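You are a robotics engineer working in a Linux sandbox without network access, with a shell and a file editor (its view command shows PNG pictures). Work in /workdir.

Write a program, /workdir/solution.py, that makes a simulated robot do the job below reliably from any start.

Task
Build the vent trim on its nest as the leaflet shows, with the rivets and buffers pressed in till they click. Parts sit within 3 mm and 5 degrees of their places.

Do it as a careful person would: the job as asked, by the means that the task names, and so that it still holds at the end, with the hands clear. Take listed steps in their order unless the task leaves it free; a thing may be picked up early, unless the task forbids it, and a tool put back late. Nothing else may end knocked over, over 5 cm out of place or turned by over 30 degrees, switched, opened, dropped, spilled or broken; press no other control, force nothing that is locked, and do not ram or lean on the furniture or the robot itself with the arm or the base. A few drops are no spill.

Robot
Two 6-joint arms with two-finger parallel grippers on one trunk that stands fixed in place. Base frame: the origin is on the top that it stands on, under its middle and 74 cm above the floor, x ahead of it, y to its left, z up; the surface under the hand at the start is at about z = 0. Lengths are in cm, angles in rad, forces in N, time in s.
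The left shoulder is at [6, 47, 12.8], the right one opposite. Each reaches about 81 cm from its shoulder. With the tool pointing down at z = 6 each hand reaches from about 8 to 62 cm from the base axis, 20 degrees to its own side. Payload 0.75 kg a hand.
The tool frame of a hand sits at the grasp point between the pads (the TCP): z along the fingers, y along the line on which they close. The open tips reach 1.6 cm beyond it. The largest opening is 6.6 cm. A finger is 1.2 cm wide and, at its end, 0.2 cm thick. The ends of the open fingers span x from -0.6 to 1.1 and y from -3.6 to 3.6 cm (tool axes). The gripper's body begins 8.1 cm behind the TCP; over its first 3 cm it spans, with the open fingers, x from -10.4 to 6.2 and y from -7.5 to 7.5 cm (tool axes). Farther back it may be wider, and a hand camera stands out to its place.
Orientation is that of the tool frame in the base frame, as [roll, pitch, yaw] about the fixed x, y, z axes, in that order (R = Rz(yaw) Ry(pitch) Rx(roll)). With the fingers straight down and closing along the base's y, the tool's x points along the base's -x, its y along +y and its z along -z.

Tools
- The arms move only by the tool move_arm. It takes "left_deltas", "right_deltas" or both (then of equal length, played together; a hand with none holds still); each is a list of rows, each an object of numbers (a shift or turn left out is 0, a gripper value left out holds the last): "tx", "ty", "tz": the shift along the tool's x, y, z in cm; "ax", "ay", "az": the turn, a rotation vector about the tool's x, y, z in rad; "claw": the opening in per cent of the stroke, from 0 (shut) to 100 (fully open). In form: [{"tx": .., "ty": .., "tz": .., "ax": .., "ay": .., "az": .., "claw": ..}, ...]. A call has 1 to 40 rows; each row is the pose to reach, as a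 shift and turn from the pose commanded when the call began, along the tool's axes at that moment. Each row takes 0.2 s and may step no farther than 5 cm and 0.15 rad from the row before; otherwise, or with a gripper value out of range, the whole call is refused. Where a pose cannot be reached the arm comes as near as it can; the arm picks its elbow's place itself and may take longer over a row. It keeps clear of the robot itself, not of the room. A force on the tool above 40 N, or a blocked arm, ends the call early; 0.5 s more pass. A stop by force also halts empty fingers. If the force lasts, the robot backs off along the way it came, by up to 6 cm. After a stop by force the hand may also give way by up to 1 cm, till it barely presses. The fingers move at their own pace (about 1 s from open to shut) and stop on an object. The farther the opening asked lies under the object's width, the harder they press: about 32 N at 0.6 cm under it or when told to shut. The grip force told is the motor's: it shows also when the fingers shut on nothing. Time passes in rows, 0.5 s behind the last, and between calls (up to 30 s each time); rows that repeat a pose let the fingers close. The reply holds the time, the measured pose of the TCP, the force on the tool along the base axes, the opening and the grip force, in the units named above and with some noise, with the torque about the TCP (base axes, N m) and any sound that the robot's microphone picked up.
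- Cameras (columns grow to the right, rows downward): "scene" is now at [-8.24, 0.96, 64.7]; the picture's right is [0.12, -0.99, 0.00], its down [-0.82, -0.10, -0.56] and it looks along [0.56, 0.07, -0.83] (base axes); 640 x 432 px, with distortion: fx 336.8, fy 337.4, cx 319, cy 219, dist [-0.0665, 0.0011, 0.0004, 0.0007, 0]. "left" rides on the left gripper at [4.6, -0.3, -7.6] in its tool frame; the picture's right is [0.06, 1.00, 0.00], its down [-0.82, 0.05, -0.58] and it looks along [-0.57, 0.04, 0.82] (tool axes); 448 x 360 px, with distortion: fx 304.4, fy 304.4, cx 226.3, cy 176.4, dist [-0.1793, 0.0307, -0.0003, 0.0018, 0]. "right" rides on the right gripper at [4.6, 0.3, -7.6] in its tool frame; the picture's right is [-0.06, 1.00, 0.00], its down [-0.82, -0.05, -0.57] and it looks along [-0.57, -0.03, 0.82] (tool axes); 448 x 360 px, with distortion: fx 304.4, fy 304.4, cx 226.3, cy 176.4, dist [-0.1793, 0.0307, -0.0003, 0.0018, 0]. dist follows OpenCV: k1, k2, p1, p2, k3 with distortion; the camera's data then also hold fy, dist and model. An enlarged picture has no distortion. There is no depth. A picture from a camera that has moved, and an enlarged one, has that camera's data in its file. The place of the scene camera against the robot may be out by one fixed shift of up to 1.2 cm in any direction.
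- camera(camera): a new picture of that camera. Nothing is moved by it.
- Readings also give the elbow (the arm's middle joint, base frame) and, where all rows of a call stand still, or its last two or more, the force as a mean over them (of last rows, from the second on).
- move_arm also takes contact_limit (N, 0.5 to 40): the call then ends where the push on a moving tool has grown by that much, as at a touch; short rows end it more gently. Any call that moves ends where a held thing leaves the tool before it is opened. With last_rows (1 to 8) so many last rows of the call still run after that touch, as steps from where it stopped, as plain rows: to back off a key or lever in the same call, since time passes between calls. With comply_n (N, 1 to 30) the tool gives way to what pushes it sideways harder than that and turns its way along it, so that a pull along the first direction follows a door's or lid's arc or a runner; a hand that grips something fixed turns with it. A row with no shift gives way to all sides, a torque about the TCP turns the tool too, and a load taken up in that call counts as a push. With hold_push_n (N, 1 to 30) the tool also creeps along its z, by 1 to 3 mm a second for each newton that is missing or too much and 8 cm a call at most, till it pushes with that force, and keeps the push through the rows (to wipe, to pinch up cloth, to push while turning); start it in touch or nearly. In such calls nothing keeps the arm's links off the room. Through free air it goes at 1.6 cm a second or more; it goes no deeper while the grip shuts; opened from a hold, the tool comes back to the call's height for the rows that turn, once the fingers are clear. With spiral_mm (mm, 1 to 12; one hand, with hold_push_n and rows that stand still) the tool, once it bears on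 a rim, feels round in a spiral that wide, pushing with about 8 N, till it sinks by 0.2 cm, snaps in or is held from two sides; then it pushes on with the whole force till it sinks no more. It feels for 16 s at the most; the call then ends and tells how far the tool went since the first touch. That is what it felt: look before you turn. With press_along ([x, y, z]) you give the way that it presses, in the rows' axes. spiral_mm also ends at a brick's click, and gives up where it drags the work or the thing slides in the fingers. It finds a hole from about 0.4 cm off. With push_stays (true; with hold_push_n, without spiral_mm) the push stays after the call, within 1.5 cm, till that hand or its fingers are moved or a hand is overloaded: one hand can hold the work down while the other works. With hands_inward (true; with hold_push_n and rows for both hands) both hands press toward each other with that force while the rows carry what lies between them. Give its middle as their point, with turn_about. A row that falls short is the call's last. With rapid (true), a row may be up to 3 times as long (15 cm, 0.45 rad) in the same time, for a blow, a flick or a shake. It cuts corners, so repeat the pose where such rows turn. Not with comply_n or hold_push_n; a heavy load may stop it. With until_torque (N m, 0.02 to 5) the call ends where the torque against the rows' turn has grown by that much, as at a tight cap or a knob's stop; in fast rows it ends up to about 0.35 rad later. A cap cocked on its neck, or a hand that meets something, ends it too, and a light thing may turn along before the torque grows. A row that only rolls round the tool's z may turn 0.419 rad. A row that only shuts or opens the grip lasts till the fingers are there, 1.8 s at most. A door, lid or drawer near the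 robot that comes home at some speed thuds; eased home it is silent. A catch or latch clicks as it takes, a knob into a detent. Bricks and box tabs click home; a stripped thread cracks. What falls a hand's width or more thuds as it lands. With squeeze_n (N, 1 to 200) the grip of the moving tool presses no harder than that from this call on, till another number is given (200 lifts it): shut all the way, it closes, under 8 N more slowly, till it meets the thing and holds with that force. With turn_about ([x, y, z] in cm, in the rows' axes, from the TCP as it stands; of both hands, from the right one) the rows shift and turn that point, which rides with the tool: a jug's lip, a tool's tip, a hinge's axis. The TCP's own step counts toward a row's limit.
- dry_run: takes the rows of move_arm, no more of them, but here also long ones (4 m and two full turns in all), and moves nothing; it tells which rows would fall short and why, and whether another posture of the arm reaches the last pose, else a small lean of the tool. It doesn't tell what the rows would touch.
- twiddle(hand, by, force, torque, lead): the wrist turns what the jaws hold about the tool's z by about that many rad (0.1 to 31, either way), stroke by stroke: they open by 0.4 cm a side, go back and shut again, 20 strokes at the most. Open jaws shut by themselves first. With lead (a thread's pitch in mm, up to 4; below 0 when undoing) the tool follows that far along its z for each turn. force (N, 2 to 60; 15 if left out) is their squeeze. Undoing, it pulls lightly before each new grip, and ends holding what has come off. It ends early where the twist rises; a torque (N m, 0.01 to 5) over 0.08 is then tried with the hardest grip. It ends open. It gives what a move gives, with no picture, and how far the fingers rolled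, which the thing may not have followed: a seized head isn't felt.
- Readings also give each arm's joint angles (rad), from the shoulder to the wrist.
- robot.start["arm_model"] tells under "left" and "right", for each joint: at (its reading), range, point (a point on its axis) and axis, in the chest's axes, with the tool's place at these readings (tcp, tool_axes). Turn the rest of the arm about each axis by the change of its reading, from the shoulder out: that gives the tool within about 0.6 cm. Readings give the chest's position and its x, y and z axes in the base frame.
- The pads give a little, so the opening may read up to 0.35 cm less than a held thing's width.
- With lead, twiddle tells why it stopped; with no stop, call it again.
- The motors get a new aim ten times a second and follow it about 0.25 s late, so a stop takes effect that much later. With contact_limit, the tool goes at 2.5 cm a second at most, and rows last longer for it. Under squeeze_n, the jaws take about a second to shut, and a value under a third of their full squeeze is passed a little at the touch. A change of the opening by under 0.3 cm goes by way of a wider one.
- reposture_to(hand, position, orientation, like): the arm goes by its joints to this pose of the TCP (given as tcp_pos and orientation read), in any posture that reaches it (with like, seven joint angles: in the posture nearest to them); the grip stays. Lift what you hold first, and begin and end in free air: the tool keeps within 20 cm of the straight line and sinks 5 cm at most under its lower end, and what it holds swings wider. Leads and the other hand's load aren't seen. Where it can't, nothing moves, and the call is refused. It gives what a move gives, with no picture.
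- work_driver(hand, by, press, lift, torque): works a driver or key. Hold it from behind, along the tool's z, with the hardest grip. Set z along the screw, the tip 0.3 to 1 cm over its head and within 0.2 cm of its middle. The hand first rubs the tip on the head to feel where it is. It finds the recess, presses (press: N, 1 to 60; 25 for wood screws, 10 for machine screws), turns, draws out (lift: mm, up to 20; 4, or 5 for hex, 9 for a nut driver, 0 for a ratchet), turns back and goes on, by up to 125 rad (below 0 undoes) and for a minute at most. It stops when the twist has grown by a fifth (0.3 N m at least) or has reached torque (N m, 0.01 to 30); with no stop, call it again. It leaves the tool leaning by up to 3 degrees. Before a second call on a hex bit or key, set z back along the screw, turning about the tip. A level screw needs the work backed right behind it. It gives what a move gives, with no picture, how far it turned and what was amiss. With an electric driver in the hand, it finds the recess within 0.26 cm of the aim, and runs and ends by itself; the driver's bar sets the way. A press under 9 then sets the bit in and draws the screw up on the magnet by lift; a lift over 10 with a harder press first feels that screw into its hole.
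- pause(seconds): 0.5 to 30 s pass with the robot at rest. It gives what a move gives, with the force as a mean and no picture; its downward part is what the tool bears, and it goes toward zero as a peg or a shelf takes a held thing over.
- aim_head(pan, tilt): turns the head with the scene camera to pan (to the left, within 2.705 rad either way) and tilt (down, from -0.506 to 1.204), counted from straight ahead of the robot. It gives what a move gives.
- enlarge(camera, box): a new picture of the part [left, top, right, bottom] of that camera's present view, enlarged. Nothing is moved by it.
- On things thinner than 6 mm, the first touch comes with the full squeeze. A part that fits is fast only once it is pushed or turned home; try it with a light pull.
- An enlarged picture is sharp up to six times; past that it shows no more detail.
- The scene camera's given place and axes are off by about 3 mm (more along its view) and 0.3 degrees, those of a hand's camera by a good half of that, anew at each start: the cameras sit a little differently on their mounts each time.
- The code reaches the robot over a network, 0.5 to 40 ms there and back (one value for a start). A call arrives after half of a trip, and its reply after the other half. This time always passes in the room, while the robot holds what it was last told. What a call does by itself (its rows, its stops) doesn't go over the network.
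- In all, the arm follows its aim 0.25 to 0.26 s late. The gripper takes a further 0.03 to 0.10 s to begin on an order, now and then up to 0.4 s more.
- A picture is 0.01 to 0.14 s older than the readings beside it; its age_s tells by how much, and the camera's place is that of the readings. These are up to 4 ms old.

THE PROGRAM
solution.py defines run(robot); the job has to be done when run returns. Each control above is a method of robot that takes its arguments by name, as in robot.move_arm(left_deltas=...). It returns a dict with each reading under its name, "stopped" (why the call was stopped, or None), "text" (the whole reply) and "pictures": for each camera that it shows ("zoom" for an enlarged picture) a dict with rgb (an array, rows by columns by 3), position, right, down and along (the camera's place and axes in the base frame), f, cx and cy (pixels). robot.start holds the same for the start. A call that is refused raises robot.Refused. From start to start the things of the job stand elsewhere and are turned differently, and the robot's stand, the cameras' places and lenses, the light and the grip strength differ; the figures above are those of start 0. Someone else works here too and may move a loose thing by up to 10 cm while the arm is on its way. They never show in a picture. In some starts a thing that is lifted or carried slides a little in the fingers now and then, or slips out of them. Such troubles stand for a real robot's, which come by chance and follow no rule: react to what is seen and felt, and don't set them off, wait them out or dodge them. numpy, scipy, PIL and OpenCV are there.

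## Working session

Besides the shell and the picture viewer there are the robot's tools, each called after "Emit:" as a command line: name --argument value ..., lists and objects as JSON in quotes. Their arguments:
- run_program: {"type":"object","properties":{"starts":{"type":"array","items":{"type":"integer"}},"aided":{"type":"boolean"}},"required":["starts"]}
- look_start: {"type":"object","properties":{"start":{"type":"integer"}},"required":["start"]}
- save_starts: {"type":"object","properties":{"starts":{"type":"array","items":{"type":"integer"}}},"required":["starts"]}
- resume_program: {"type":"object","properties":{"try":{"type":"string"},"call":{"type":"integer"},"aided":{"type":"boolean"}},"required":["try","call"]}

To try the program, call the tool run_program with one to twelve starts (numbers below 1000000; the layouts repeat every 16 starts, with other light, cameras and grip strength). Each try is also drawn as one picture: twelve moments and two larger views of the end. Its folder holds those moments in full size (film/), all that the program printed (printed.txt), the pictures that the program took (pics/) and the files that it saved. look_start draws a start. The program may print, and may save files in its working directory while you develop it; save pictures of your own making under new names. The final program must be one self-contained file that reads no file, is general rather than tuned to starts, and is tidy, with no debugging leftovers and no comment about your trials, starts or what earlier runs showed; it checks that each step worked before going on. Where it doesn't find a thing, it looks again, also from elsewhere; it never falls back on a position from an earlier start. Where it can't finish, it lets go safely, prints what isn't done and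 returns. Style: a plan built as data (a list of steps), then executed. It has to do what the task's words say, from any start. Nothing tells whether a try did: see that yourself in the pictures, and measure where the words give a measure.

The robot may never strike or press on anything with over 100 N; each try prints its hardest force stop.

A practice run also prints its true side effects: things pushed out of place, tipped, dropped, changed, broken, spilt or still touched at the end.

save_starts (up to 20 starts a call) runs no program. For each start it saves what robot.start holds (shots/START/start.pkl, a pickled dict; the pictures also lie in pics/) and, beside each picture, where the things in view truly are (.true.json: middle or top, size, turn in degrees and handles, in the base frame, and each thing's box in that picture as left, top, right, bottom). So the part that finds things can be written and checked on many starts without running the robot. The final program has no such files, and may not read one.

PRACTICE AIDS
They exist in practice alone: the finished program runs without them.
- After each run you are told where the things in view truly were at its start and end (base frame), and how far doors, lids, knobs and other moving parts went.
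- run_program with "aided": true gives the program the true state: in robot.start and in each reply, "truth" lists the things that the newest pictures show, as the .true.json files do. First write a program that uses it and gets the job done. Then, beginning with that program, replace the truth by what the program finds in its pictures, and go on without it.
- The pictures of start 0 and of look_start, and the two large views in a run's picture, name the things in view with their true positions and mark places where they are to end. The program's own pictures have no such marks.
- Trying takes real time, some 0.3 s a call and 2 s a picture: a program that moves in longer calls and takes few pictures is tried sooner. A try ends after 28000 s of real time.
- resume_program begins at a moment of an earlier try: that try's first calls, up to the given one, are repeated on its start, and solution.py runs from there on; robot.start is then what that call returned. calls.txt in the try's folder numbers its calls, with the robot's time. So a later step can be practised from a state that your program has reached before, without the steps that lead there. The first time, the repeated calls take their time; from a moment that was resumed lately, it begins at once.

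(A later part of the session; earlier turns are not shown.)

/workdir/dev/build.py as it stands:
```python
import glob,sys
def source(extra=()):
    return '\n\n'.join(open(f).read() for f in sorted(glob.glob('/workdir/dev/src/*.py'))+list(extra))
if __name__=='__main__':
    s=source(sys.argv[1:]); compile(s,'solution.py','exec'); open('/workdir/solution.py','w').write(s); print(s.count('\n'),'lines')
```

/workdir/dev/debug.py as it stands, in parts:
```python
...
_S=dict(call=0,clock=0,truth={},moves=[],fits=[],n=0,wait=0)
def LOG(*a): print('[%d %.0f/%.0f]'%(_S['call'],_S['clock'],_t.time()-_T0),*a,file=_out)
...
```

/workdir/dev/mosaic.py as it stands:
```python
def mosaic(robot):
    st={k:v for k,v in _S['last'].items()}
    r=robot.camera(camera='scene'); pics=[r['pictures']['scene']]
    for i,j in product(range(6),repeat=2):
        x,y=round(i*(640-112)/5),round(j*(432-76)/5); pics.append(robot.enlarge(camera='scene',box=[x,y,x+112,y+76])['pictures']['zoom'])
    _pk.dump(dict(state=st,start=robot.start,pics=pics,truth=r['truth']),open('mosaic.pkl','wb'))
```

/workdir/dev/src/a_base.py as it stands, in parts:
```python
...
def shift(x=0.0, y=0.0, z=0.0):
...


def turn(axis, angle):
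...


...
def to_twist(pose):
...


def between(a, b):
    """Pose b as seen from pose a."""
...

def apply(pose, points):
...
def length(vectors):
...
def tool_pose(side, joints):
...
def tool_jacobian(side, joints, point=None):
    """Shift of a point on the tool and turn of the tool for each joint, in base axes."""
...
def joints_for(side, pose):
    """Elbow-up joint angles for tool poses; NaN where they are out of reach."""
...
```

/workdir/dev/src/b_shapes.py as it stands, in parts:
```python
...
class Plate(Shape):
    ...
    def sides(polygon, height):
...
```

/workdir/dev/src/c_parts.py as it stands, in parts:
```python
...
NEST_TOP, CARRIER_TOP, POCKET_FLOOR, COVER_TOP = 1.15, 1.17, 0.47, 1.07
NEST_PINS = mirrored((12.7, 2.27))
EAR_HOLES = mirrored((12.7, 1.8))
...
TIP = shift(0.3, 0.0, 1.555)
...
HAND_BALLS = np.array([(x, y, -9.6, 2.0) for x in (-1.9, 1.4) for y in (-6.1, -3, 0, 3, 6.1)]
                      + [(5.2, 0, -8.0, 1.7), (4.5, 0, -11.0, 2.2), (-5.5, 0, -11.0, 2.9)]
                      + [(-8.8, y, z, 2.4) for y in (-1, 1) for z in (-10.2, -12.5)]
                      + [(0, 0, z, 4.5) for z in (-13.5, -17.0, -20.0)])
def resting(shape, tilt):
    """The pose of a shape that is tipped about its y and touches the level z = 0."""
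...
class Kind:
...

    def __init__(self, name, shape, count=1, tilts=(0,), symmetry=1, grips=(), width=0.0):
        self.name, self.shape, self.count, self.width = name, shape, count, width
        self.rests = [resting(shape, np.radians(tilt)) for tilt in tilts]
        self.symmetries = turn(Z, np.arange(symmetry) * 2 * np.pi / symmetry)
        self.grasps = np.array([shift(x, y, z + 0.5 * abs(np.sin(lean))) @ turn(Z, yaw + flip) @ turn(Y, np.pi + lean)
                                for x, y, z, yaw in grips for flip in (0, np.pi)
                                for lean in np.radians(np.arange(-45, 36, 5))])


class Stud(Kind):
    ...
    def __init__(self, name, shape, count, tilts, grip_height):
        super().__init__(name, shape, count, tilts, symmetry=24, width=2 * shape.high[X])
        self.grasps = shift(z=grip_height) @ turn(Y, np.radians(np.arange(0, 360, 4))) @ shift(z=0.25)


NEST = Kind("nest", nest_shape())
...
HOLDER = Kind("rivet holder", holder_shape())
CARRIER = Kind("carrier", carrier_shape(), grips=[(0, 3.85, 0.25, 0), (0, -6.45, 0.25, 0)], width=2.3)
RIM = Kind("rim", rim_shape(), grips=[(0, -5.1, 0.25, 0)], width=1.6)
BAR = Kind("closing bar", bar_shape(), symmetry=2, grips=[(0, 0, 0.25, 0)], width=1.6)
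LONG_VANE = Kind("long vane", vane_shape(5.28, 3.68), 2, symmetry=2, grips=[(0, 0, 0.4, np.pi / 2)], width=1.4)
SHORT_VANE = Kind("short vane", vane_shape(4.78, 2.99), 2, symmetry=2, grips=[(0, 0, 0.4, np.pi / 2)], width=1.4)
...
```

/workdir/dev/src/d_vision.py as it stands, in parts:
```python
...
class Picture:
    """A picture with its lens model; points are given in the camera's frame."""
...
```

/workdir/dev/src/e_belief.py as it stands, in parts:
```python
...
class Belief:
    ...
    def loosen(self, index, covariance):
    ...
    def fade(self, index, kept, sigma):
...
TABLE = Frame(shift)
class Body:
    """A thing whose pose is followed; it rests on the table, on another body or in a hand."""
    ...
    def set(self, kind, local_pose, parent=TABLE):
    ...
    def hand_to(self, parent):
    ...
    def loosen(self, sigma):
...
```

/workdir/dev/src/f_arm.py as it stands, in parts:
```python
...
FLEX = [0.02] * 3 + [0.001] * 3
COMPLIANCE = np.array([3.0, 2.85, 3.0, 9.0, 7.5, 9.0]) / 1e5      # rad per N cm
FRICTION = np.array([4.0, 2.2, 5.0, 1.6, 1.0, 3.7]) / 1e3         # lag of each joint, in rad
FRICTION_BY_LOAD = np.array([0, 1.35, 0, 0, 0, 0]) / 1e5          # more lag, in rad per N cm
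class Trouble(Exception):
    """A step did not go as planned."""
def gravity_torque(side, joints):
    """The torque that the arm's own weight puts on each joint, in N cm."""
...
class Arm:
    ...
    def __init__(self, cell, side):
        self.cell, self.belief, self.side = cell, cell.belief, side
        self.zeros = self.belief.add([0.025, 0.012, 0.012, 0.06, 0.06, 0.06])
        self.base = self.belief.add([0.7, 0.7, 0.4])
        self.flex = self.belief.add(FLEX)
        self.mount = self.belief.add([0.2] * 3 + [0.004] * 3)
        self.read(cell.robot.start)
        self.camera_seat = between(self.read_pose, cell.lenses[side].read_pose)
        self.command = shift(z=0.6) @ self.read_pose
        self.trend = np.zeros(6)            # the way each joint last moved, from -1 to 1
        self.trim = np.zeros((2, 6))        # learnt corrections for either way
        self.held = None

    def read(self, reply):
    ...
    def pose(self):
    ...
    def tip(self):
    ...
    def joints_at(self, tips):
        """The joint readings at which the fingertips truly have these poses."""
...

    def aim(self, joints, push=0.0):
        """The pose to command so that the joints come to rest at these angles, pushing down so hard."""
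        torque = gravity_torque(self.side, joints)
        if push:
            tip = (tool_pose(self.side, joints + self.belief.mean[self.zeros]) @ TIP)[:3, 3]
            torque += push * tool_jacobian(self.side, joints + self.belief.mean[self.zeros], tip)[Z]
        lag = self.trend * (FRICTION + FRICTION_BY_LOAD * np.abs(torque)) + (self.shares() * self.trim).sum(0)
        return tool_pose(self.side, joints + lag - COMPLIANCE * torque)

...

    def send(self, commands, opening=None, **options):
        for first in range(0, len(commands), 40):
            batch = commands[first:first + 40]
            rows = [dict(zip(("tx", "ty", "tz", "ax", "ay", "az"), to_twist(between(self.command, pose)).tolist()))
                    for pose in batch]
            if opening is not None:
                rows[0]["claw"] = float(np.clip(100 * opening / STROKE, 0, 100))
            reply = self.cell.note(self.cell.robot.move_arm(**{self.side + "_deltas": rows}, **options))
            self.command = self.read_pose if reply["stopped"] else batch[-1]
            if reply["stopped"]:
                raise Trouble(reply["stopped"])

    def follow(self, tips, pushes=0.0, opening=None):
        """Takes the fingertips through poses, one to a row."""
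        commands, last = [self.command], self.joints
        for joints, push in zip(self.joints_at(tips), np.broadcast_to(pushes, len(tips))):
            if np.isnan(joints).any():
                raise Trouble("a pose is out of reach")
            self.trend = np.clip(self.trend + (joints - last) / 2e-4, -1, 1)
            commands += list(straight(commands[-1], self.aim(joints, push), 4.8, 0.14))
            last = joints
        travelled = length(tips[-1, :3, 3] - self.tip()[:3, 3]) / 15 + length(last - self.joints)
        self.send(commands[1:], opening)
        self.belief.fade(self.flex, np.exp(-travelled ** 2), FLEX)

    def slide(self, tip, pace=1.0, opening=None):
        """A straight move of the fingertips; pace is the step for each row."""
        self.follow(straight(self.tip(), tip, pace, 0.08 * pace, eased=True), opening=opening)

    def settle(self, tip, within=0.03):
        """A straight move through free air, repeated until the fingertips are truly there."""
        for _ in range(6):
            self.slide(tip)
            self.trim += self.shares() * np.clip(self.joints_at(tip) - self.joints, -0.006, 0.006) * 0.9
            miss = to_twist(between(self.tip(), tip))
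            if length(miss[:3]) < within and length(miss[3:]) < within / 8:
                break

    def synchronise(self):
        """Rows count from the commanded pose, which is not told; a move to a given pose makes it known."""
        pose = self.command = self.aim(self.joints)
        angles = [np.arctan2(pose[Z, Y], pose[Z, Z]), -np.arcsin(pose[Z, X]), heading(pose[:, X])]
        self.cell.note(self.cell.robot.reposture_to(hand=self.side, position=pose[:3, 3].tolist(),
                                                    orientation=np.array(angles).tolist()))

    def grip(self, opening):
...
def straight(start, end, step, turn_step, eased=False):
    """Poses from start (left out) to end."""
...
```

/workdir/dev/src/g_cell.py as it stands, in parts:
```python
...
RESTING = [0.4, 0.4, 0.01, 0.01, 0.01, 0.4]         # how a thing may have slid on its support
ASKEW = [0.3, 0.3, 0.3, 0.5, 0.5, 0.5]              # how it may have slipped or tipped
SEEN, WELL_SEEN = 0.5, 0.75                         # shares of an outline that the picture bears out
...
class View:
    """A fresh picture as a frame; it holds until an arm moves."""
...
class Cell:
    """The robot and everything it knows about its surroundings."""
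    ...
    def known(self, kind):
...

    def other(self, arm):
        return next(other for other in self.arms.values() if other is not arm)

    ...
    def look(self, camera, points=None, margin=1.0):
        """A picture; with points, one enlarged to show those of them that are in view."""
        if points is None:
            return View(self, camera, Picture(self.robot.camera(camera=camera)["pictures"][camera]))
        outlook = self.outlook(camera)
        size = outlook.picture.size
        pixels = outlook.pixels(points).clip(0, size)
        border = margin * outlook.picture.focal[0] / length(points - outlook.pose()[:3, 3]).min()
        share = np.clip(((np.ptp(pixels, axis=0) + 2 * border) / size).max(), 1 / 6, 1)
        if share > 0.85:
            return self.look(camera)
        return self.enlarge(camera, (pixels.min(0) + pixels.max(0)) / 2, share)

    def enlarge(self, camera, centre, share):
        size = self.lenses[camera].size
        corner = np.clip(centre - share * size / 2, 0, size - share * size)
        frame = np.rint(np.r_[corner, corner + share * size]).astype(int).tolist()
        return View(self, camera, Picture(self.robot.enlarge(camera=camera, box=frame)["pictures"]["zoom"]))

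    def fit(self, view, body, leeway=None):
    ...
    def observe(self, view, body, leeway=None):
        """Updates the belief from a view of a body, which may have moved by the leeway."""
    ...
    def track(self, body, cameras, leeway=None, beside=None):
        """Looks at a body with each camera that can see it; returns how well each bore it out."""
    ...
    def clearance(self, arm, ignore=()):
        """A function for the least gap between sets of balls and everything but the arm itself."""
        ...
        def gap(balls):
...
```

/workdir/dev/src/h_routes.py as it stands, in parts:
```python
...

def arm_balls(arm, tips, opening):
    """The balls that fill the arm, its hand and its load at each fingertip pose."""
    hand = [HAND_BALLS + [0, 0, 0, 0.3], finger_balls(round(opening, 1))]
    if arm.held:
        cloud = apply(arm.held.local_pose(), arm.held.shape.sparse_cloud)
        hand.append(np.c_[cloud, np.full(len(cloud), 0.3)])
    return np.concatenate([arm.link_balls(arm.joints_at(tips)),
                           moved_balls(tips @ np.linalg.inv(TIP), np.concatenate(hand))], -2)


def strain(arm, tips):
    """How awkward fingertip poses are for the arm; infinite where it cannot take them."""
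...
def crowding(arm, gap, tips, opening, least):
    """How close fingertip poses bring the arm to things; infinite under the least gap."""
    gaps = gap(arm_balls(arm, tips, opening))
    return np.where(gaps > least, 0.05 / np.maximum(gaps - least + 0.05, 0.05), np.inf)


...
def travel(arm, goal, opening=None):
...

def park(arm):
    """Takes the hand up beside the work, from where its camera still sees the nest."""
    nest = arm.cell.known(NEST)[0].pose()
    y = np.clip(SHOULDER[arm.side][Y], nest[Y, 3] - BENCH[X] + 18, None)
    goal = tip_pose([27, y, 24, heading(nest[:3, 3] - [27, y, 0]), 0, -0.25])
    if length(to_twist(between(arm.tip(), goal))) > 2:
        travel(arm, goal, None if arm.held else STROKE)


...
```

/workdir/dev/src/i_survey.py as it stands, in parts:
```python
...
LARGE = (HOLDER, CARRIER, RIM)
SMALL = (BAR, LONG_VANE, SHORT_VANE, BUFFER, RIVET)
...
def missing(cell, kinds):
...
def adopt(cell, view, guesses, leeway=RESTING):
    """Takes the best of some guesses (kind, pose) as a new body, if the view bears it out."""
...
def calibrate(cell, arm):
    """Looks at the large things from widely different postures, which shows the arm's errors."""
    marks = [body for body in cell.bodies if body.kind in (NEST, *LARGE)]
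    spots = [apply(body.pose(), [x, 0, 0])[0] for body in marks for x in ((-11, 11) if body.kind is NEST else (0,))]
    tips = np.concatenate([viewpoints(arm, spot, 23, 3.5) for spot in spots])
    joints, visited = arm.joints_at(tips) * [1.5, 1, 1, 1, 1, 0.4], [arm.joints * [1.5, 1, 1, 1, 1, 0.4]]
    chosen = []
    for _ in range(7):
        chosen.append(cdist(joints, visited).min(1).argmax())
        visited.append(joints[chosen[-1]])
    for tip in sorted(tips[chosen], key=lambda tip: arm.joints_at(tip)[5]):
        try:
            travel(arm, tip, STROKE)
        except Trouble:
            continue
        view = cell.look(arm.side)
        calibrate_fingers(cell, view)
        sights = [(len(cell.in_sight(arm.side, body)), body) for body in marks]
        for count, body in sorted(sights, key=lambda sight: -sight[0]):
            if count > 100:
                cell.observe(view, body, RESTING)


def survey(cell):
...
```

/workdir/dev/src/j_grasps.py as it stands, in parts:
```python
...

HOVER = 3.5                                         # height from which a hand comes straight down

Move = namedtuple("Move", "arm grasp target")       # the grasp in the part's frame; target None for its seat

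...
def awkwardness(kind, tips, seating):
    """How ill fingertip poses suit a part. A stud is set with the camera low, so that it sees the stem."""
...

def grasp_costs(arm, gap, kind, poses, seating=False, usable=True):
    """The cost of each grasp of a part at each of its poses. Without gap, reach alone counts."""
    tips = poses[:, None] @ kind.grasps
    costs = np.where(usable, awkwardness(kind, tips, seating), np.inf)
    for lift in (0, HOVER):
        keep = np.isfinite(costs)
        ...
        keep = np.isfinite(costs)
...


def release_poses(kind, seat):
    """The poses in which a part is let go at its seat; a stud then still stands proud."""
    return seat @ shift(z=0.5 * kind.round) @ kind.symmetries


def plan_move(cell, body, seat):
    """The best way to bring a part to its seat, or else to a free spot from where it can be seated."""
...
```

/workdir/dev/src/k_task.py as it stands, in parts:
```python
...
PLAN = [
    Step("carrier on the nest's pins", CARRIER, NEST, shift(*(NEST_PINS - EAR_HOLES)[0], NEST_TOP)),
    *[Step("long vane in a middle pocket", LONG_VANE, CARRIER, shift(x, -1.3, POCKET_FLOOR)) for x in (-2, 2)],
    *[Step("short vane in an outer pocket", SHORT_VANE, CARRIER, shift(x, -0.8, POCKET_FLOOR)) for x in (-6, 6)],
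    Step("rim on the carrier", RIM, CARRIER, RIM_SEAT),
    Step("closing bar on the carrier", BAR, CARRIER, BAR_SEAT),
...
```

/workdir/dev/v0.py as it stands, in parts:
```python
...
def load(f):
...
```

```bash
cd /workdir/dev; python3 - <<'E'
import re
p='src/f_arm.py'; s=open(p).read()
s=s.replace('''FRICTION = np.array([4.0, 2.2, 5.0, 1.6, 1.0, 3.7]) / 1e3 ''','''FRICTION = np.array([5.0, 2.6, 6.0, 1.6, 2.0, 4.5]) / 1e3 ''')
s=s.replace('''        self.trend = np.zeros(6)            # the way each joint last moved, from -1 to 1
        self.trim = np.zeros((2, 6))        # learnt corrections for either way
''','''        self.friction, self.sag = FRICTION.copy(), np.zeros(6)      # both are refined with every move
''')
a=s.index('    def aim(self'); b=s.index('    def send(self')
s=s[:a]+'''    def aim(self, joints, trend=0.0, push=0.0):
        """The pose to command so that joints which move this way stop at these angles, pushing down so hard."""
        torque = gravity_torque(self.side, joints)
        if push:
            true = joints + self.belief.mean[self.zeros]
            torque += push * tool_jacobian(self.side, true, (tool_pose(self.side, true) @ TIP)[:3, 3])[Z]
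        lag = trend * (self.friction + FRICTION_BY_LOAD * np.abs(torque))
        return tool_pose(self.side, joints + lag + self.sag - COMPLIANCE * torque)

'''+s[b:]
a=s.index('    def follow(self'); b=s.index('    def synchronise(self')
s=s[:a]+'''    def follow(self, tips, pushes=0.0, opening=None):
        """Takes the fingertips through poses, one to a row. The last row eases off, so that no joint creeps on."""
        commands, last, trend = [self.command], self.joints, np.zeros(6)
        for joints, push in zip(self.joints_at(tips), np.broadcast_to(pushes, len(tips))):
            if np.isnan(joints).any():
                raise Trouble("a pose is out of reach")
            trend, last = np.clip(trend + (joints - last) / 1e-3, -1, 1), joints
            commands += list(straight(commands[-1], self.aim(joints, trend, push), 4.8, 0.14))
        travelled = length(tips[-1, :3, 3] - self.tip()[:3, 3]) / 15 + length(last - self.joints)
        self.belief.fade(self.flex, np.exp(-travelled ** 2), FLEX)
        self.send([*commands[1:], commands[-1], self.aim(last, 0.0, push)], opening)
        if not np.any(pushes):
            short = np.clip(last - self.joints, -0.006, 0.006) * (np.abs(trend) == 1)
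            self.friction, self.sag = self.friction + 0.08 * trend * short, self.sag + 0.2 * short

    def slide(self, tip, pace=1.0, opening=None):
        """A straight move of the fingertips; pace is the step for each row."""
        self.follow(straight(self.tip(), tip, pace, 0.08 * pace, eased=True), opening=opening)

    def settle(self, tip, within=0.12, opening=None):
        """A straight move, repeated until the fingertips are truly there."""
        for _ in range(4):
            self.slide(tip, opening=opening)
            if length(between(self.tip(), tip)[:3, 3]) < within:
                break

'''+s[b:]
open(p,'w').write(s)

p='src/j_grasps.py'; s=open(p).read()
a=s.index('def grasp_costs'); b=s.index('def release_poses')
s=s[:a]+'''def access_costs(arm, gap, width, tips, costs=0.0):
    """Adds what it costs to come down to fingertip poses. Without gap, only reach and the bench count."""
    costs = costs + np.where(apply(tips @ np.linalg.inv(TIP), HAND_BALLS[:, :3])[..., Z].min(-1) > 2.7, 0, np.inf)
    for lift in (0, HOVER):
        keep = np.isfinite(costs)
        costs[keep] += strain(arm, shift(z=lift) @ tips[keep]) / 2
    for lift, spare, least in ((0, SPARE, 0.06), (HOVER, 2 * SPARE, 0.6)):
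        keep = np.isfinite(costs)
        if gap and keep.any():
            costs[keep] += crowding(arm, gap, shift(z=lift) @ tips[keep], width + spare, least)
    return costs


def grasp_costs(arm, gap, kind, poses, seating=False, usable=True):
    """The cost of each grasp of a part at each of its poses."""
    tips = poses[:, None] @ kind.grasps
    return access_costs(arm, gap, kind.width, tips, np.where(usable, awkwardness(kind, tips, seating), np.inf))


'''+s[b:]
s=s.replace('''comes straight down
''','''comes straight down
SPARE = 0.7                                         # how much wider than a part the fingers open
''')
open(p,'w').write(s)

p='src/h_routes.py'; s=open(p).read()
s=s.replace('''def arm_balls(arm, tips, opening):''','''def arm_balls(arm, tips, opening, loaded=True):''').replace("    if arm.held:\n        cloud","    if arm.held and loaded:\n        cloud")
s=s.replace("gaps = gap(arm_balls(arm, tips, opening))","gaps = gap(arm_balls(arm, tips, opening, loaded=False))")
open(p,'w').write(s)

p='src/i_survey.py'; s=open(p).read()
s=s.replace('''        park(arm)
    cell.track(cell.known(NEST)''','''        park(arm)
        arm.synchronise()
    cell.track(cell.known(NEST)''')
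s=s.replace("            if count > 100:","            if count > 100 and length(between(view.pose(), body.pose())[:3, 3]) < 45:")
open(p,'w').write(s)
E
mv src/k_task.py src/l_task.py
cat > src/k_handling.py <<'E'
# ------------------------------------------------------------------ handling parts

GRIPPED = [0.08, 0.08, 0.05, 0.1, 0.1, 0.1]         # how a part moves as the fingers shut or open on it


def confirm(cell, body, cameras, leeway, beside=None):
    """Looks for a body where it should be, and gives it up for lost if it is not there."""
    supports = cell.track(body, cameras, leeway, beside)
    if supports and max(supports) <= SEEN:
        cell.forget(body)
        raise Trouble(f"the {body.kind.name} is not where it should be")


def holds(arm, kind):
    return kind.width - 0.5 < arm.width < kind.width + 0.2


def pick(cell, arm, body, grasp):
    kind = body.kind
    park(cell.other(arm))
    travel(arm, shift(z=HOVER) @ body.pose() @ grasp, kind.width + 2 * SPARE)
    confirm(cell, body, [arm.side], RESTING)
    arm.slide(shift(z=1.8) @ body.pose() @ grasp, opening=kind.width + SPARE)
    arm.settle(body.pose() @ grasp)
    cell.track(body, [arm.side], RESTING)
    arm.grip(0.0)
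    if not holds(arm, kind):
        arm.grip(kind.width + SPARE)
        raise Trouble(f"the fingers have not got the {kind.name}")
    body.hand_to(arm)
    body.loosen(GRIPPED)
    arm.held = body
    arm.slide(shift(z=HOVER) @ arm.tip())
    cell.track(body, [arm.side], ASKEW)


def carry(cell, arm, poses):
    """Takes the held part to above the handiest of some poses, and returns that one."""
    body = arm.held
    tips = poses @ between(body.pose(), arm.tip())
    costs = access_costs(arm, cell.clearance(arm), body.kind.width, shift(z=0.1) @ tips)
    if not np.isfinite(costs).any():
        raise Trouble(f"the {body.kind.name} sits badly in the fingers")
    travel(arm, shift(z=HOVER) @ tips[costs.argmin()])
    return poses[costs.argmin()]


def tip_for(arm, pose):
    """The fingertip pose that gives the held part this pose."""
    return pose @ between(arm.held.pose(), arm.tip())


def release(arm, parent):
    body, arm.held = arm.held, None
    body.hand_to(parent)
    body.loosen(GRIPPED)
    arm.grip(body.kind.width + SPARE)
    arm.slide(shift(z=HOVER) @ arm.tip())


def put_down(cell, arm, spot):
    body = arm.held
    carry(cell, arm, spot @ body.kind.symmetries)
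    cell.track(body, [arm.side], ASKEW)
    arm.slide(tip_for(arm, shift(z=0.05) @ nearest(body, spot)), 0.6)
    release(arm, TABLE)
    body.set(body.kind, spot)
    body.loosen(RESTING)
    confirm(cell, body, [arm.side, "scene"], ASKEW)


def nearest(body, pose):
    """Of the poses that look the same as this one, that nearest to the body's."""
    poses = pose @ body.kind.symmetries
    return poses[np.trace(between(body.pose(), poses), axis1=1, axis2=2).argmax()]


def misfit(body, seat):
    """How far the body is from its seat at the worst: sideways and in height."""
    points = body.shape.corners * ([0, 0, 1] if body.kind.round else 1)
    errors = apply(body.pose(), points) - apply(nearest(body, seat), points)
    return length(errors[:, :2]).max(), np.abs(errors[:, Z]).max()


def take_aim(cell, arm, base):
    """Measures where the held part is against the work, from all sides."""
    view = cell.look(arm.side)
    for mark in cell.bodies:
        if mark is not arm.held and mark.kind in (NEST, CARRIER, RIM, BAR) and base in (mark, mark.parent):
            cell.observe(view, mark)
    cell.track(arm.held, [arm.side], ASKEW)
    cell.track(arm.held, ["scene", cell.other(arm).side], ASKEW, base)


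def seat_part(cell, arm, base, seat):
    """Sets the held part into its seat, circling a little as it goes in."""
    body, kind = arm.held, arm.held.kind
    seat = between(base.pose(), carry(cell, arm, release_poses(kind, base.pose() @ seat)))
    take_aim(cell, arm, base)
    for attempt in range(4):
        for _ in range(3):
            above = shift(z=kind.depth + 0.4) @ base.pose() @ seat
            arm.settle(tip_for(arm, above))
            take_aim(cell, arm, base)
            if misfit(body, above)[0] < 0.25:
                break
        heights = np.r_[np.linspace(kind.depth + 0.3, kind.depth - 0.3, 14), np.arange(kind.depth - 0.4, 0, -0.15), 0, 0]
        rows = np.arange(len(heights))
        circle = (0.05 + 0.04 * attempt) * np.interp(rows, [5, 12, 16], [0, 1, 0]) * np.exp(1.2j * rows)
        arm.follow(shift(circle.real, circle.imag, heights) @ tip_for(arm, base.pose() @ seat), 2.0 * (heights == 0))
        body.loosen(GRIPPED)
        take_aim(cell, arm, base)
        sideways, height = misfit(body, base.pose() @ seat)
        if sideways < 0.2 and height < (0.9 if kind.round else 0.3):
            break
        arm.slide(shift(z=kind.depth) @ arm.tip(), 0.5)
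    else:
        raise Trouble(f"the {kind.name} does not go into its seat")
    arm.follow(arm.tip()[None], 0.1)
    release(arm, base)
    confirm(cell, body, [arm.side, "scene", cell.other(arm).side], ASKEW, base)


def press(cell, body, base, seat):
    """Pushes a stud home with the shut fingertips."""
    crown = base.pose() @ seat @ shift(z=body.shape.high[Z])
    tips = crown @ body.kind.symmetries @ turn(Y, np.pi)
    arms = list(cell.arms.values())
    costs = np.array([access_costs(arm, cell.clearance(arm, [body]), -SPARE, tips)
                      + 0.05 * np.nan_to_num(length(arm.joints_at(tips) - arm.joints)) for arm in arms])
    if not np.isfinite(costs).any():
        raise Trouble(f"no hand can press the {body.kind.name}")
    i, j = np.unravel_index(costs.argmin(), costs.shape)
    arm, home = arms[i], between(base.pose(), tips[j])
    park(cell.other(arm))
    travel(arm, shift(z=HOVER) @ tips[j], 0.0)
    cell.track(base, [arm.side])
    confirm(cell, body, [arm.side], ASKEW)
    proud = misfit(body, base.pose() @ seat)[1]
    arm.settle(shift(z=proud + 0.4) @ base.pose() @ home)
    arm.follow(shift(z=np.linspace(proud + 0.3, 0, 8)) @ base.pose() @ home, 0.1)
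    for push in (5, 10, 15, 20, 25, 30):
        arm.follow(np.array([base.pose() @ home] * 3), np.linspace(push - 3, push, 3))
        if "click" in cell.heard:
            break
    arm.follow(shift(z=np.r_[0, 0, 0, 0.3, 1, 2, HOVER]) @ arm.tip(), push * np.r_[0.6, 0.3, np.zeros(5)])
    body.loosen([0.01, 0.01, proud, 0.05, 0.05, 0.0])
    confirm(cell, body, [arm.side, "scene", cell.other(arm).side], ASKEW, base)
E
python3 - <<'E'
p='/workdir/dev/src/g_cell.py'; s=open(p).read()
s=s.replace('''    def other(self, arm):''','''    def forget(self, body):
        self.bodies.remove(body)

    def other(self, arm):''')
s=s.replace('''        return View(self, camera, Picture(self.robot.camera(camera=camera)["pictures"][camera]))''','''        return self.fresh(camera, self.robot.camera(camera=camera)["pictures"][camera])''')
s=s.replace('''        return View(self, camera, Picture(self.robot.enlarge(camera=camera, box=frame)["pictures"]["zoom"]))
''','''        return self.fresh(camera, self.robot.enlarge(camera=camera, box=frame)["pictures"]["zoom"])

    def fresh(self, camera, data):
        """A hand's picture also tells where the arm has crept to since its last reading."""
        view = View(self, camera, Picture(data))
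        if view.arm:
            view.arm.joints = joints_for(camera, view.picture.read_pose @ np.linalg.inv(view.arm.camera_seat))
        return view
''')
open(p,'w').write(s)
p='/workdir/dev/src/c_parts.py'; s=open(p).read()
s=s.replace("grips=(), width=0.0):\n        self.name, self.shape, self.count, self.width = name, shape, count, width","grips=(), width=0.0, depth=0.0):\n        self.name, self.shape, self.count, self.width, self.depth = name, shape, count, width, depth")
s=s.replace("symmetry=24, width=2 * shape.high[X])","symmetry=24, width=2 * shape.high[X], depth=-shape.low[Z] - PROUD)")
s=s.replace("width=2.3)","width=2.3, depth=1.8)").replace("width=1.6)","width=1.55, depth=0.65)").replace("width=1.4)","width=1.4, depth=0.7)")
s=s.replace("NEST_PINS = ","PROUD = 0.5                                         # how far a stud stands out when it is let go\nNEST_PINS = ",1)
open(p,'w').write(s)
p='/workdir/dev/src/j_grasps.py'; s=open(p).read()
s=s.replace("0.5 * kind.round","PROUD * kind.round"); open(p,'w').write(s)
E
cat > p5.py <<'E'
def scan(cell,camera):
    view=cell.look('scene')
    for t in list(_S['truth']):
        k=next((k for k in LARGE+SMALL if t['name'].endswith(k.name)),None)
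        if k is None or not missing(cell,[k]): continue
        T=turn(Z,np.radians(t['yaw']-(90 if k.round else 0)))@resting(k.shape,np.radians(t['tilt'] if k.round else 0))
        mid=(k.shape.low+k.shape.high)/2; T=shift(*(t['centre'][:2]-apply(T,mid)[0][:2]))@T
        if any(length(apply(b.pose(),mid)[0]-t['centre'])<1.5 for b in cell.known(k)): continue
        v=cell.look('scene',apply(T,k.shape.corners),2.5)
        if not adopt(cell,v,[(k,T)]):
            LOG('not adopted',k.name,t); b=Body(cell.belief); b.set(k,T); b.loosen(RESTING); cell.bodies.append(b)
def run(robot):
    cell = Cell(robot)
    survey(cell)
    mosaic(robot)
    done=[]
    for st in PLAN:
        LOG('=====',st.what); base=cell.known(st.base)[0]
        scan(cell,'scene')
        body=[b for b in cell.known(st.kind) if b not in done][0]
        for _ in range(3):
            m=plan_move(cell,body,base.pose()@st.seat); LOG('== pick',m.arm.side,m.target is not None)
            pick(cell,m.arm,body,m.grasp); cell.heard=''
            LOG('== in hand',to_twist(between(m.grasp,between(body.pose(),m.arm.tip()))))
            if m.target is None: break
            put_down(cell,m.arm,m.target)
        seat_part(cell,m.arm,base,st.seat); LOG('== misfit',misfit(body,base.pose()@st.seat))
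        if st.kind.round: press(cell,body,base,st.seat); LOG('== misfit',misfit(body,base.pose()@st.seat))
        done.append(body)
    for a in cell.arms.values(): park(a)
E
python3 build.py mosaic.py p5.py debug.py; python3 -c "
import pickle;M=pickle.load(open('/workdir/runs/012_start34/mosaic.pkl','rb'));print({k:v for k,v in M['start']['pictures']['left'].items() if k!='rgb'});print(M['truth'][0])"
```

```text
1727 lines
{'position': array([35.27, 46.58, 37.24]), 'right': array([-0.0551,  0.9985,  0.0048]), 'down': array([0.8275, 0.0429, 0.5597]), 'along': array([ 0.5587,  0.0348, -0.8286]), 'f': 304.4, 'cx': 226.3, 'cy': 176.4, 'fy': 304.4, 'dist': array([-0.1793,  0.0307, -0.0003,  0.0018,  0.    ]), 'model': 'radial', 'age_s': 0.125}
{'name': 'trim carrier', 'centre': [16.4, 26.0, 0.9], 'size': [28.0, 15.2, 1.8], 'yaw': 28.0, 'tilt': 0, 'foot_top_z': [0.0, 1.8]}
```

Emit:
run_program --starts '[36,37]' --aided true

```text
start 36: the program ran to its end; ended at 12 s after 3 calls; force stops 0; side effects: none; picture: runs/014_start36/film.png
truly, at the start (base frame, cm): trim carrier middle [17.0, 28.2, 0.9], turned 161.0 degrees; red rim middle [43.5, 44.7, 0.6], turned 108.0 degrees; closing bar middle [18.0, -9.1, 0.6], turned -76.0 degrees; short vane middle [26.6, -32.5, 0.8], turned -96.0 degrees; long vane middle [13.2, -29.5, 0.8], turned 77.0 degrees; long vane middle [32.7, -49.0, 0.8], turned 68.0 degrees; short vane middle [61.0, -30.7, 0.8], turned -164.0 degrees; push rivet middle [29.7, -21.0, 0.5], turned -81.0 degrees; push rivet middle [18.0, -36.4, 0.5], turned -65.0 degrees; push rivet middle [17.1, -21.2, 0.5], turned 11.0 degrees; push rivet middle [34.6, -26.1, 0.5], turned 168.0 degrees; push rivet middle [48.6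, -10.1, 0.5], turned -2.0 degrees; push rivet middle [49.6, 8.2, 0.5], turned 70.0 degrees; rubber buffer middle [49.9, -15.2, 1.2], turned -33.0 degrees; rubber buffer middle [53.7, -20.2, 1.2], turned -13.0 degrees; rivet holder middle [42.0, -29.0, 0.8], turned -90.0 degrees
truly, at the end (base frame, cm): trim carrier middle [17.0, 28.2, 0.9], turned 161.0 degrees; red rim middle [43.5, 44.7, 0.6], turned 108.0 degrees; closing bar middle [18.0, -9.1, 0.6], turned -76.0 degrees; short vane middle [26.6, -32.5, 0.8], turned -96.0 degrees; long vane middle [13.2, -29.5, 0.8], turned 77.0 degrees; long vane middle [32.7, -49.0, 0.8], turned 68.0 degrees; short vane middle [61.0, -30.7, 0.8], turned -164.0 degrees; push rivet middle [29.7, -21.0, 0.5], turned -81.0 degrees; push rivet middle [18.0, -36.4, 0.5], turned -65.0 degrees; push rivet middle [17.1, -21.2, 0.5], turned 11.0 degrees; push rivet middle [34.6, -26.1, 0.5], turned 168.0 degrees; push rivet middle [48.6, -10.1, 0.5], turned -2.0 degrees; push rivet middle [49.6, 8.2, 0.5], turned 70.0 degrees; rubber buffer middle [49.9, -15.2, 1.2], turned -33.0 degrees; rubber buffer middle [53.7, -20.2, 1.2], turned -13.0 degrees; rivet holder middle [42.0, -29.0, 0.8], turned -90.0 degrees
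CRASH in _
    _S['moves'].append(dict(call=_S['call'],side=s.side,q0=q0,q=s.joints,want=s.joints_at(tips[-1]),cmd=s.command,trend=s.trend,trim=s.trim.copy(),a=a,k=k,held=s.held and s.held.kind.name))
                                                                                                                        ^^^^^^^
AttributeError: 'Arm' object has no attribute 'trend'. Did you mean: 'read'?

start 37: the program ran to its end; ended at 13 s after 3 calls; force stops 0; side effects: none; picture: runs/014_start37/film.png
truly, at the start (base frame, cm): trim carrier middle [25.7, 35.9, 0.9], turned -85.0 degrees; red rim middle [48.5, 38.2, 0.6], turned -173.0 degrees; closing bar middle [12.8, -3.7, 0.6], turned -63.0 degrees; short vane middle [13.4, 8.9, 0.8], turned -112.0 degrees; long vane middle [60.1, -25.5, 0.8], turned -140.0 degrees; long vane middle [27.7, -21.8, 0.8], turned -83.0 degrees; short vane middle [31.1, -43.9, 0.8], turned -112.0 degrees; push rivet middle [32.8, -29.5, 0.5], turned -73.0 degrees; push rivet middle [23.6, -11.3, 0.5], turned -136.0 degrees; push rivet middle [15.8, -21.7, 0.5], turned 103.0 degrees; push rivet middle [18.9, -15.8, 0.5], turned -42.0 degrees; push rivet middle [48.9, -39.0, 0.5], turned 28.0 degrees; push rivet middle [48.6, -9.1, 0.5], turned -33.0 degrees; rubber buffer middle [50.7, 1.0, 0.8], turned -132.0 degrees; rubber buffer middle [29.2, -33.4, 1.2], turned 46.0 degrees; leaflet middle [61.0, 3.9, 13.3], turned -89.0 degrees
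truly, at the end (base frame, cm): trim carrier middle [25.7, 35.9, 0.9], turned -85.0 degrees; red rim middle [48.5, 38.2, 0.6], turned -173.0 degrees; closing bar middle [12.8, -3.7, 0.6], turned -63.0 degrees; short vane middle [13.4, 8.9, 0.8], turned -112.0 degrees; long vane middle [60.1, -25.5, 0.8], turned -140.0 degrees; long vane middle [27.7, -21.8, 0.8], turned -83.0 degrees; short vane middle [31.1, -43.9, 0.8], turned -112.0 degrees; push rivet middle [32.8, -29.5, 0.5], turned -73.0 degrees; push rivet middle [23.6, -11.3, 0.5], turned -136.0 degrees; push rivet middle [15.8, -21.7, 0.5], turned 103.0 degrees; push rivet middle [18.9, -15.8, 0.5], turned -42.0 degrees; push rivet middle [48.9, -39.0, 0.5], turned 28.0 degrees; push rivet middle [48.6, -9.1, 0.5], turned -33.0 degrees; rubber buffer middle [50.7, 1.0, 0.8], turned -132.0 degrees; rubber buffer middle [29.2, -33.4, 1.2], turned 46.0 degrees; rivet holder middle [42.0, -29.0, 0.8], turned -90.0 degrees
CRASH in _
    _S['moves'].append(dict(call=_S['call'],side=s.side,q0=q0,q=s.joints,want=s.joints_at(tips[-1]),cmd=s.command,trend=s.trend,trim=s.trim.copy(),a=a,k=k,held=s.held and s.held.kind.name))
                                                                                                                        ^^^^^^^
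AttributeError: 'Arm' object has no attribute 'trend'. Did you mean: 'read'?
```

```bash
cd /workdir/dev; sed -i 's/trend=s.trend,trim=s.trim.copy(),/friction=s.friction,sag=s.sag,/' debug.py; python3 build.py mosaic.py p5.py debug.py; python3 -m pyflakes ../solution.py 2>&1 | head
```

```text
1727 lines
python3.13: No module named pyflakes
```

Emit:
run_program --starts '[36,37]' --aided true

```text
start 36: the program ran to its end; ended at 463 s after 358 calls; force stops 0; side effects: none; picture: runs/015_start36/film.png
truly, at the start (base frame, cm): trim carrier middle [17.0, 28.2, 0.9], turned 161.0 degrees; red rim middle [43.5, 44.7, 0.6], turned 108.0 degrees; closing bar middle [18.0, -9.1, 0.6], turned -76.0 degrees; short vane middle [26.6, -32.5, 0.8], turned -96.0 degrees; long vane middle [13.2, -29.5, 0.8], turned 77.0 degrees; long vane middle [32.7, -49.0, 0.8], turned 68.0 degrees; short vane middle [61.0, -30.7, 0.8], turned -164.0 degrees; push rivet middle [29.7, -21.0, 0.5], turned -81.0 degrees; push rivet middle [18.0, -36.4, 0.5], turned -65.0 degrees; push rivet middle [17.1, -21.2, 0.5], turned 11.0 degrees; push rivet middle [34.6, -26.1, 0.5], turned 168.0 degrees; push rivet middle [48.6, -10.1, 0.5], turned -2.0 degrees; push rivet middle [49.6, 8.2, 0.5], turned 70.0 degrees; rubber buffer middle [49.9, -15.2, 1.2], turned -33.0 degrees; rubber buffer middle [53.7, -20.2, 1.2], turned -13.0 degrees; rivet holder middle [42.0, -29.0, 0.8], turned -90.0 degrees
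truly, at the end (base frame, cm): trim carrier middle [37.2, 1.0, 2.1], turned -90.0 degrees; red rim middle [16.2, 12.1, 0.6], turned -60.0 degrees; closing bar middle [18.0, -9.1, 0.6], turned -76.0 degrees; short vane middle [36.4, 7.0, 2.5], turned 90.0 degrees; long vane middle [35.9, 2.9, 2.5], turned 90.0 degrees; long vane middle [35.9, -1.1, 2.5], turned -90.0 degrees; short vane middle [36.4, -5.0, 2.5], turned -90.0 degrees; push rivet middle [29.7, -21.0, 0.5], turned -81.0 degrees; push rivet middle [18.0, -36.4, 0.5], turned -65.0 degrees; push rivet middle [17.1, -21.2, 0.5], turned 11.0 degrees; push rivet middle [34.6, -26.1, 0.5], turned 168.0 degrees; push rivet middle [48.6, -10.1, 0.5], turned -2.0 degrees; push rivet middle [49.6, 8.2, 0.5], turned 70.0 degrees; rubber buffer middle [49.9, -15.2, 1.2], turned -33.0 degrees; rubber buffer middle [53.7, -20.2, 1.2], turned -13.0 degrees; rivet holder middle [42.0, -29.0, 0.8], turned -90.0 degrees
CRASH t recent call last):
  File "solution.py", line 1725, in _
    try: old(_Robot(robot))
         ~~~^^^^^^^^^^^^^^^
  File "solution.py", line 1634, in run
    m=plan_move(cell,body,base.pose()@st.seat); LOG('== pick',m.arm.side,m.target is not None)
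  File "solution.py", line 1394, in plan_move
    raise Trouble(f"no hand can get at the {kind.name}")
<run_path>.Trouble: no hand can get at the rim

start 37: the program ran to its end; ended at 185 s after 145 calls; force stops 0; side effects: none; picture: runs/015_start37/film.png
truly, at the start (base frame, cm): trim carrier middle [25.7, 35.9, 0.9], turned -85.0 degrees; red rim middle [48.5, 38.2, 0.6], turned -173.0 degrees; closing bar middle [12.8, -3.7, 0.6], turned -63.0 degrees; short vane middle [13.4, 8.9, 0.8], turned -112.0 degrees; long vane middle [60.1, -25.5, 0.8], turned -140.0 degrees; long vane middle [27.7, -21.8, 0.8], turned -83.0 degrees; short vane middle [31.1, -43.9, 0.8], turned -112.0 degrees; push rivet middle [32.8, -29.5, 0.5], turned -73.0 degrees; push rivet middle [23.6, -11.3, 0.5], turned -136.0 degrees; push rivet middle [15.8, -21.7, 0.5], turned 103.0 degrees; push rivet middle [18.9, -15.8, 0.5], turned -42.0 degrees; push rivet middle [48.9, -39.0, 0.5], turned 28.0 degrees; push rivet middle [48.6, -9.1, 0.5], turned -33.0 degrees; rubber buffer middle [50.7, 1.0, 0.8], turned -132.0 degrees; rubber buffer middle [29.2, -33.4, 1.2], turned 46.0 degrees; leaflet middle [61.0, 3.9, 13.3], turned -89.0 degrees
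truly, at the end (base frame, cm): trim carrier middle [37.2, 1.0, 2.1], turned -90.0 degrees; red rim middle [48.5, 38.2, 0.6], turned -173.0 degrees; closing bar middle [12.8, -3.7, 0.6], turned -63.0 degrees; short vane middle [13.4, 8.9, 0.8], turned -112.0 degrees; long vane middle [8.2, -12.0, 0.8], turned 180.0 degrees; long vane middle [27.7, -21.8, 0.8], turned -83.0 degrees; short vane middle [31.1, -43.9, 0.8], turned -112.0 degrees; push rivet middle [32.8, -29.5, 0.5], turned -73.0 degrees; push rivet middle [23.6, -11.3, 0.5], turned -136.0 degrees; push rivet middle [18.9, -15.8, 0.5], turned -42.0 degrees; push rivet middle [48.9, -39.0, 0.5], turned 28.0 degrees; push rivet middle [48.6, -9.1, 0.5], turned -33.0 degrees; rubber buffer middle [49.2, -0.2, 0.8], turned 38.0 degrees; rubber buffer middle [29.2, -33.4, 1.2], turned 46.0 degrees; rivet holder middle [42.0, -29.0, 0.8], turned -90.0 degrees
CRASH nt call last):
  File "solution.py", line 1725, in _
    try: old(_Robot(robot))
         ~~~^^^^^^^^^^^^^^^
  File "solution.py", line 1634, in run
    m=plan_move(cell,body,base.pose()@st.seat); LOG('== pick',m.arm.side,m.target is not None)
  File "solution.py", line 1394, in plan_move
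    raise Trouble(f"no hand can get at the {kind.name}")
<run_path>.Trouble: no hand can get at the long vane
```

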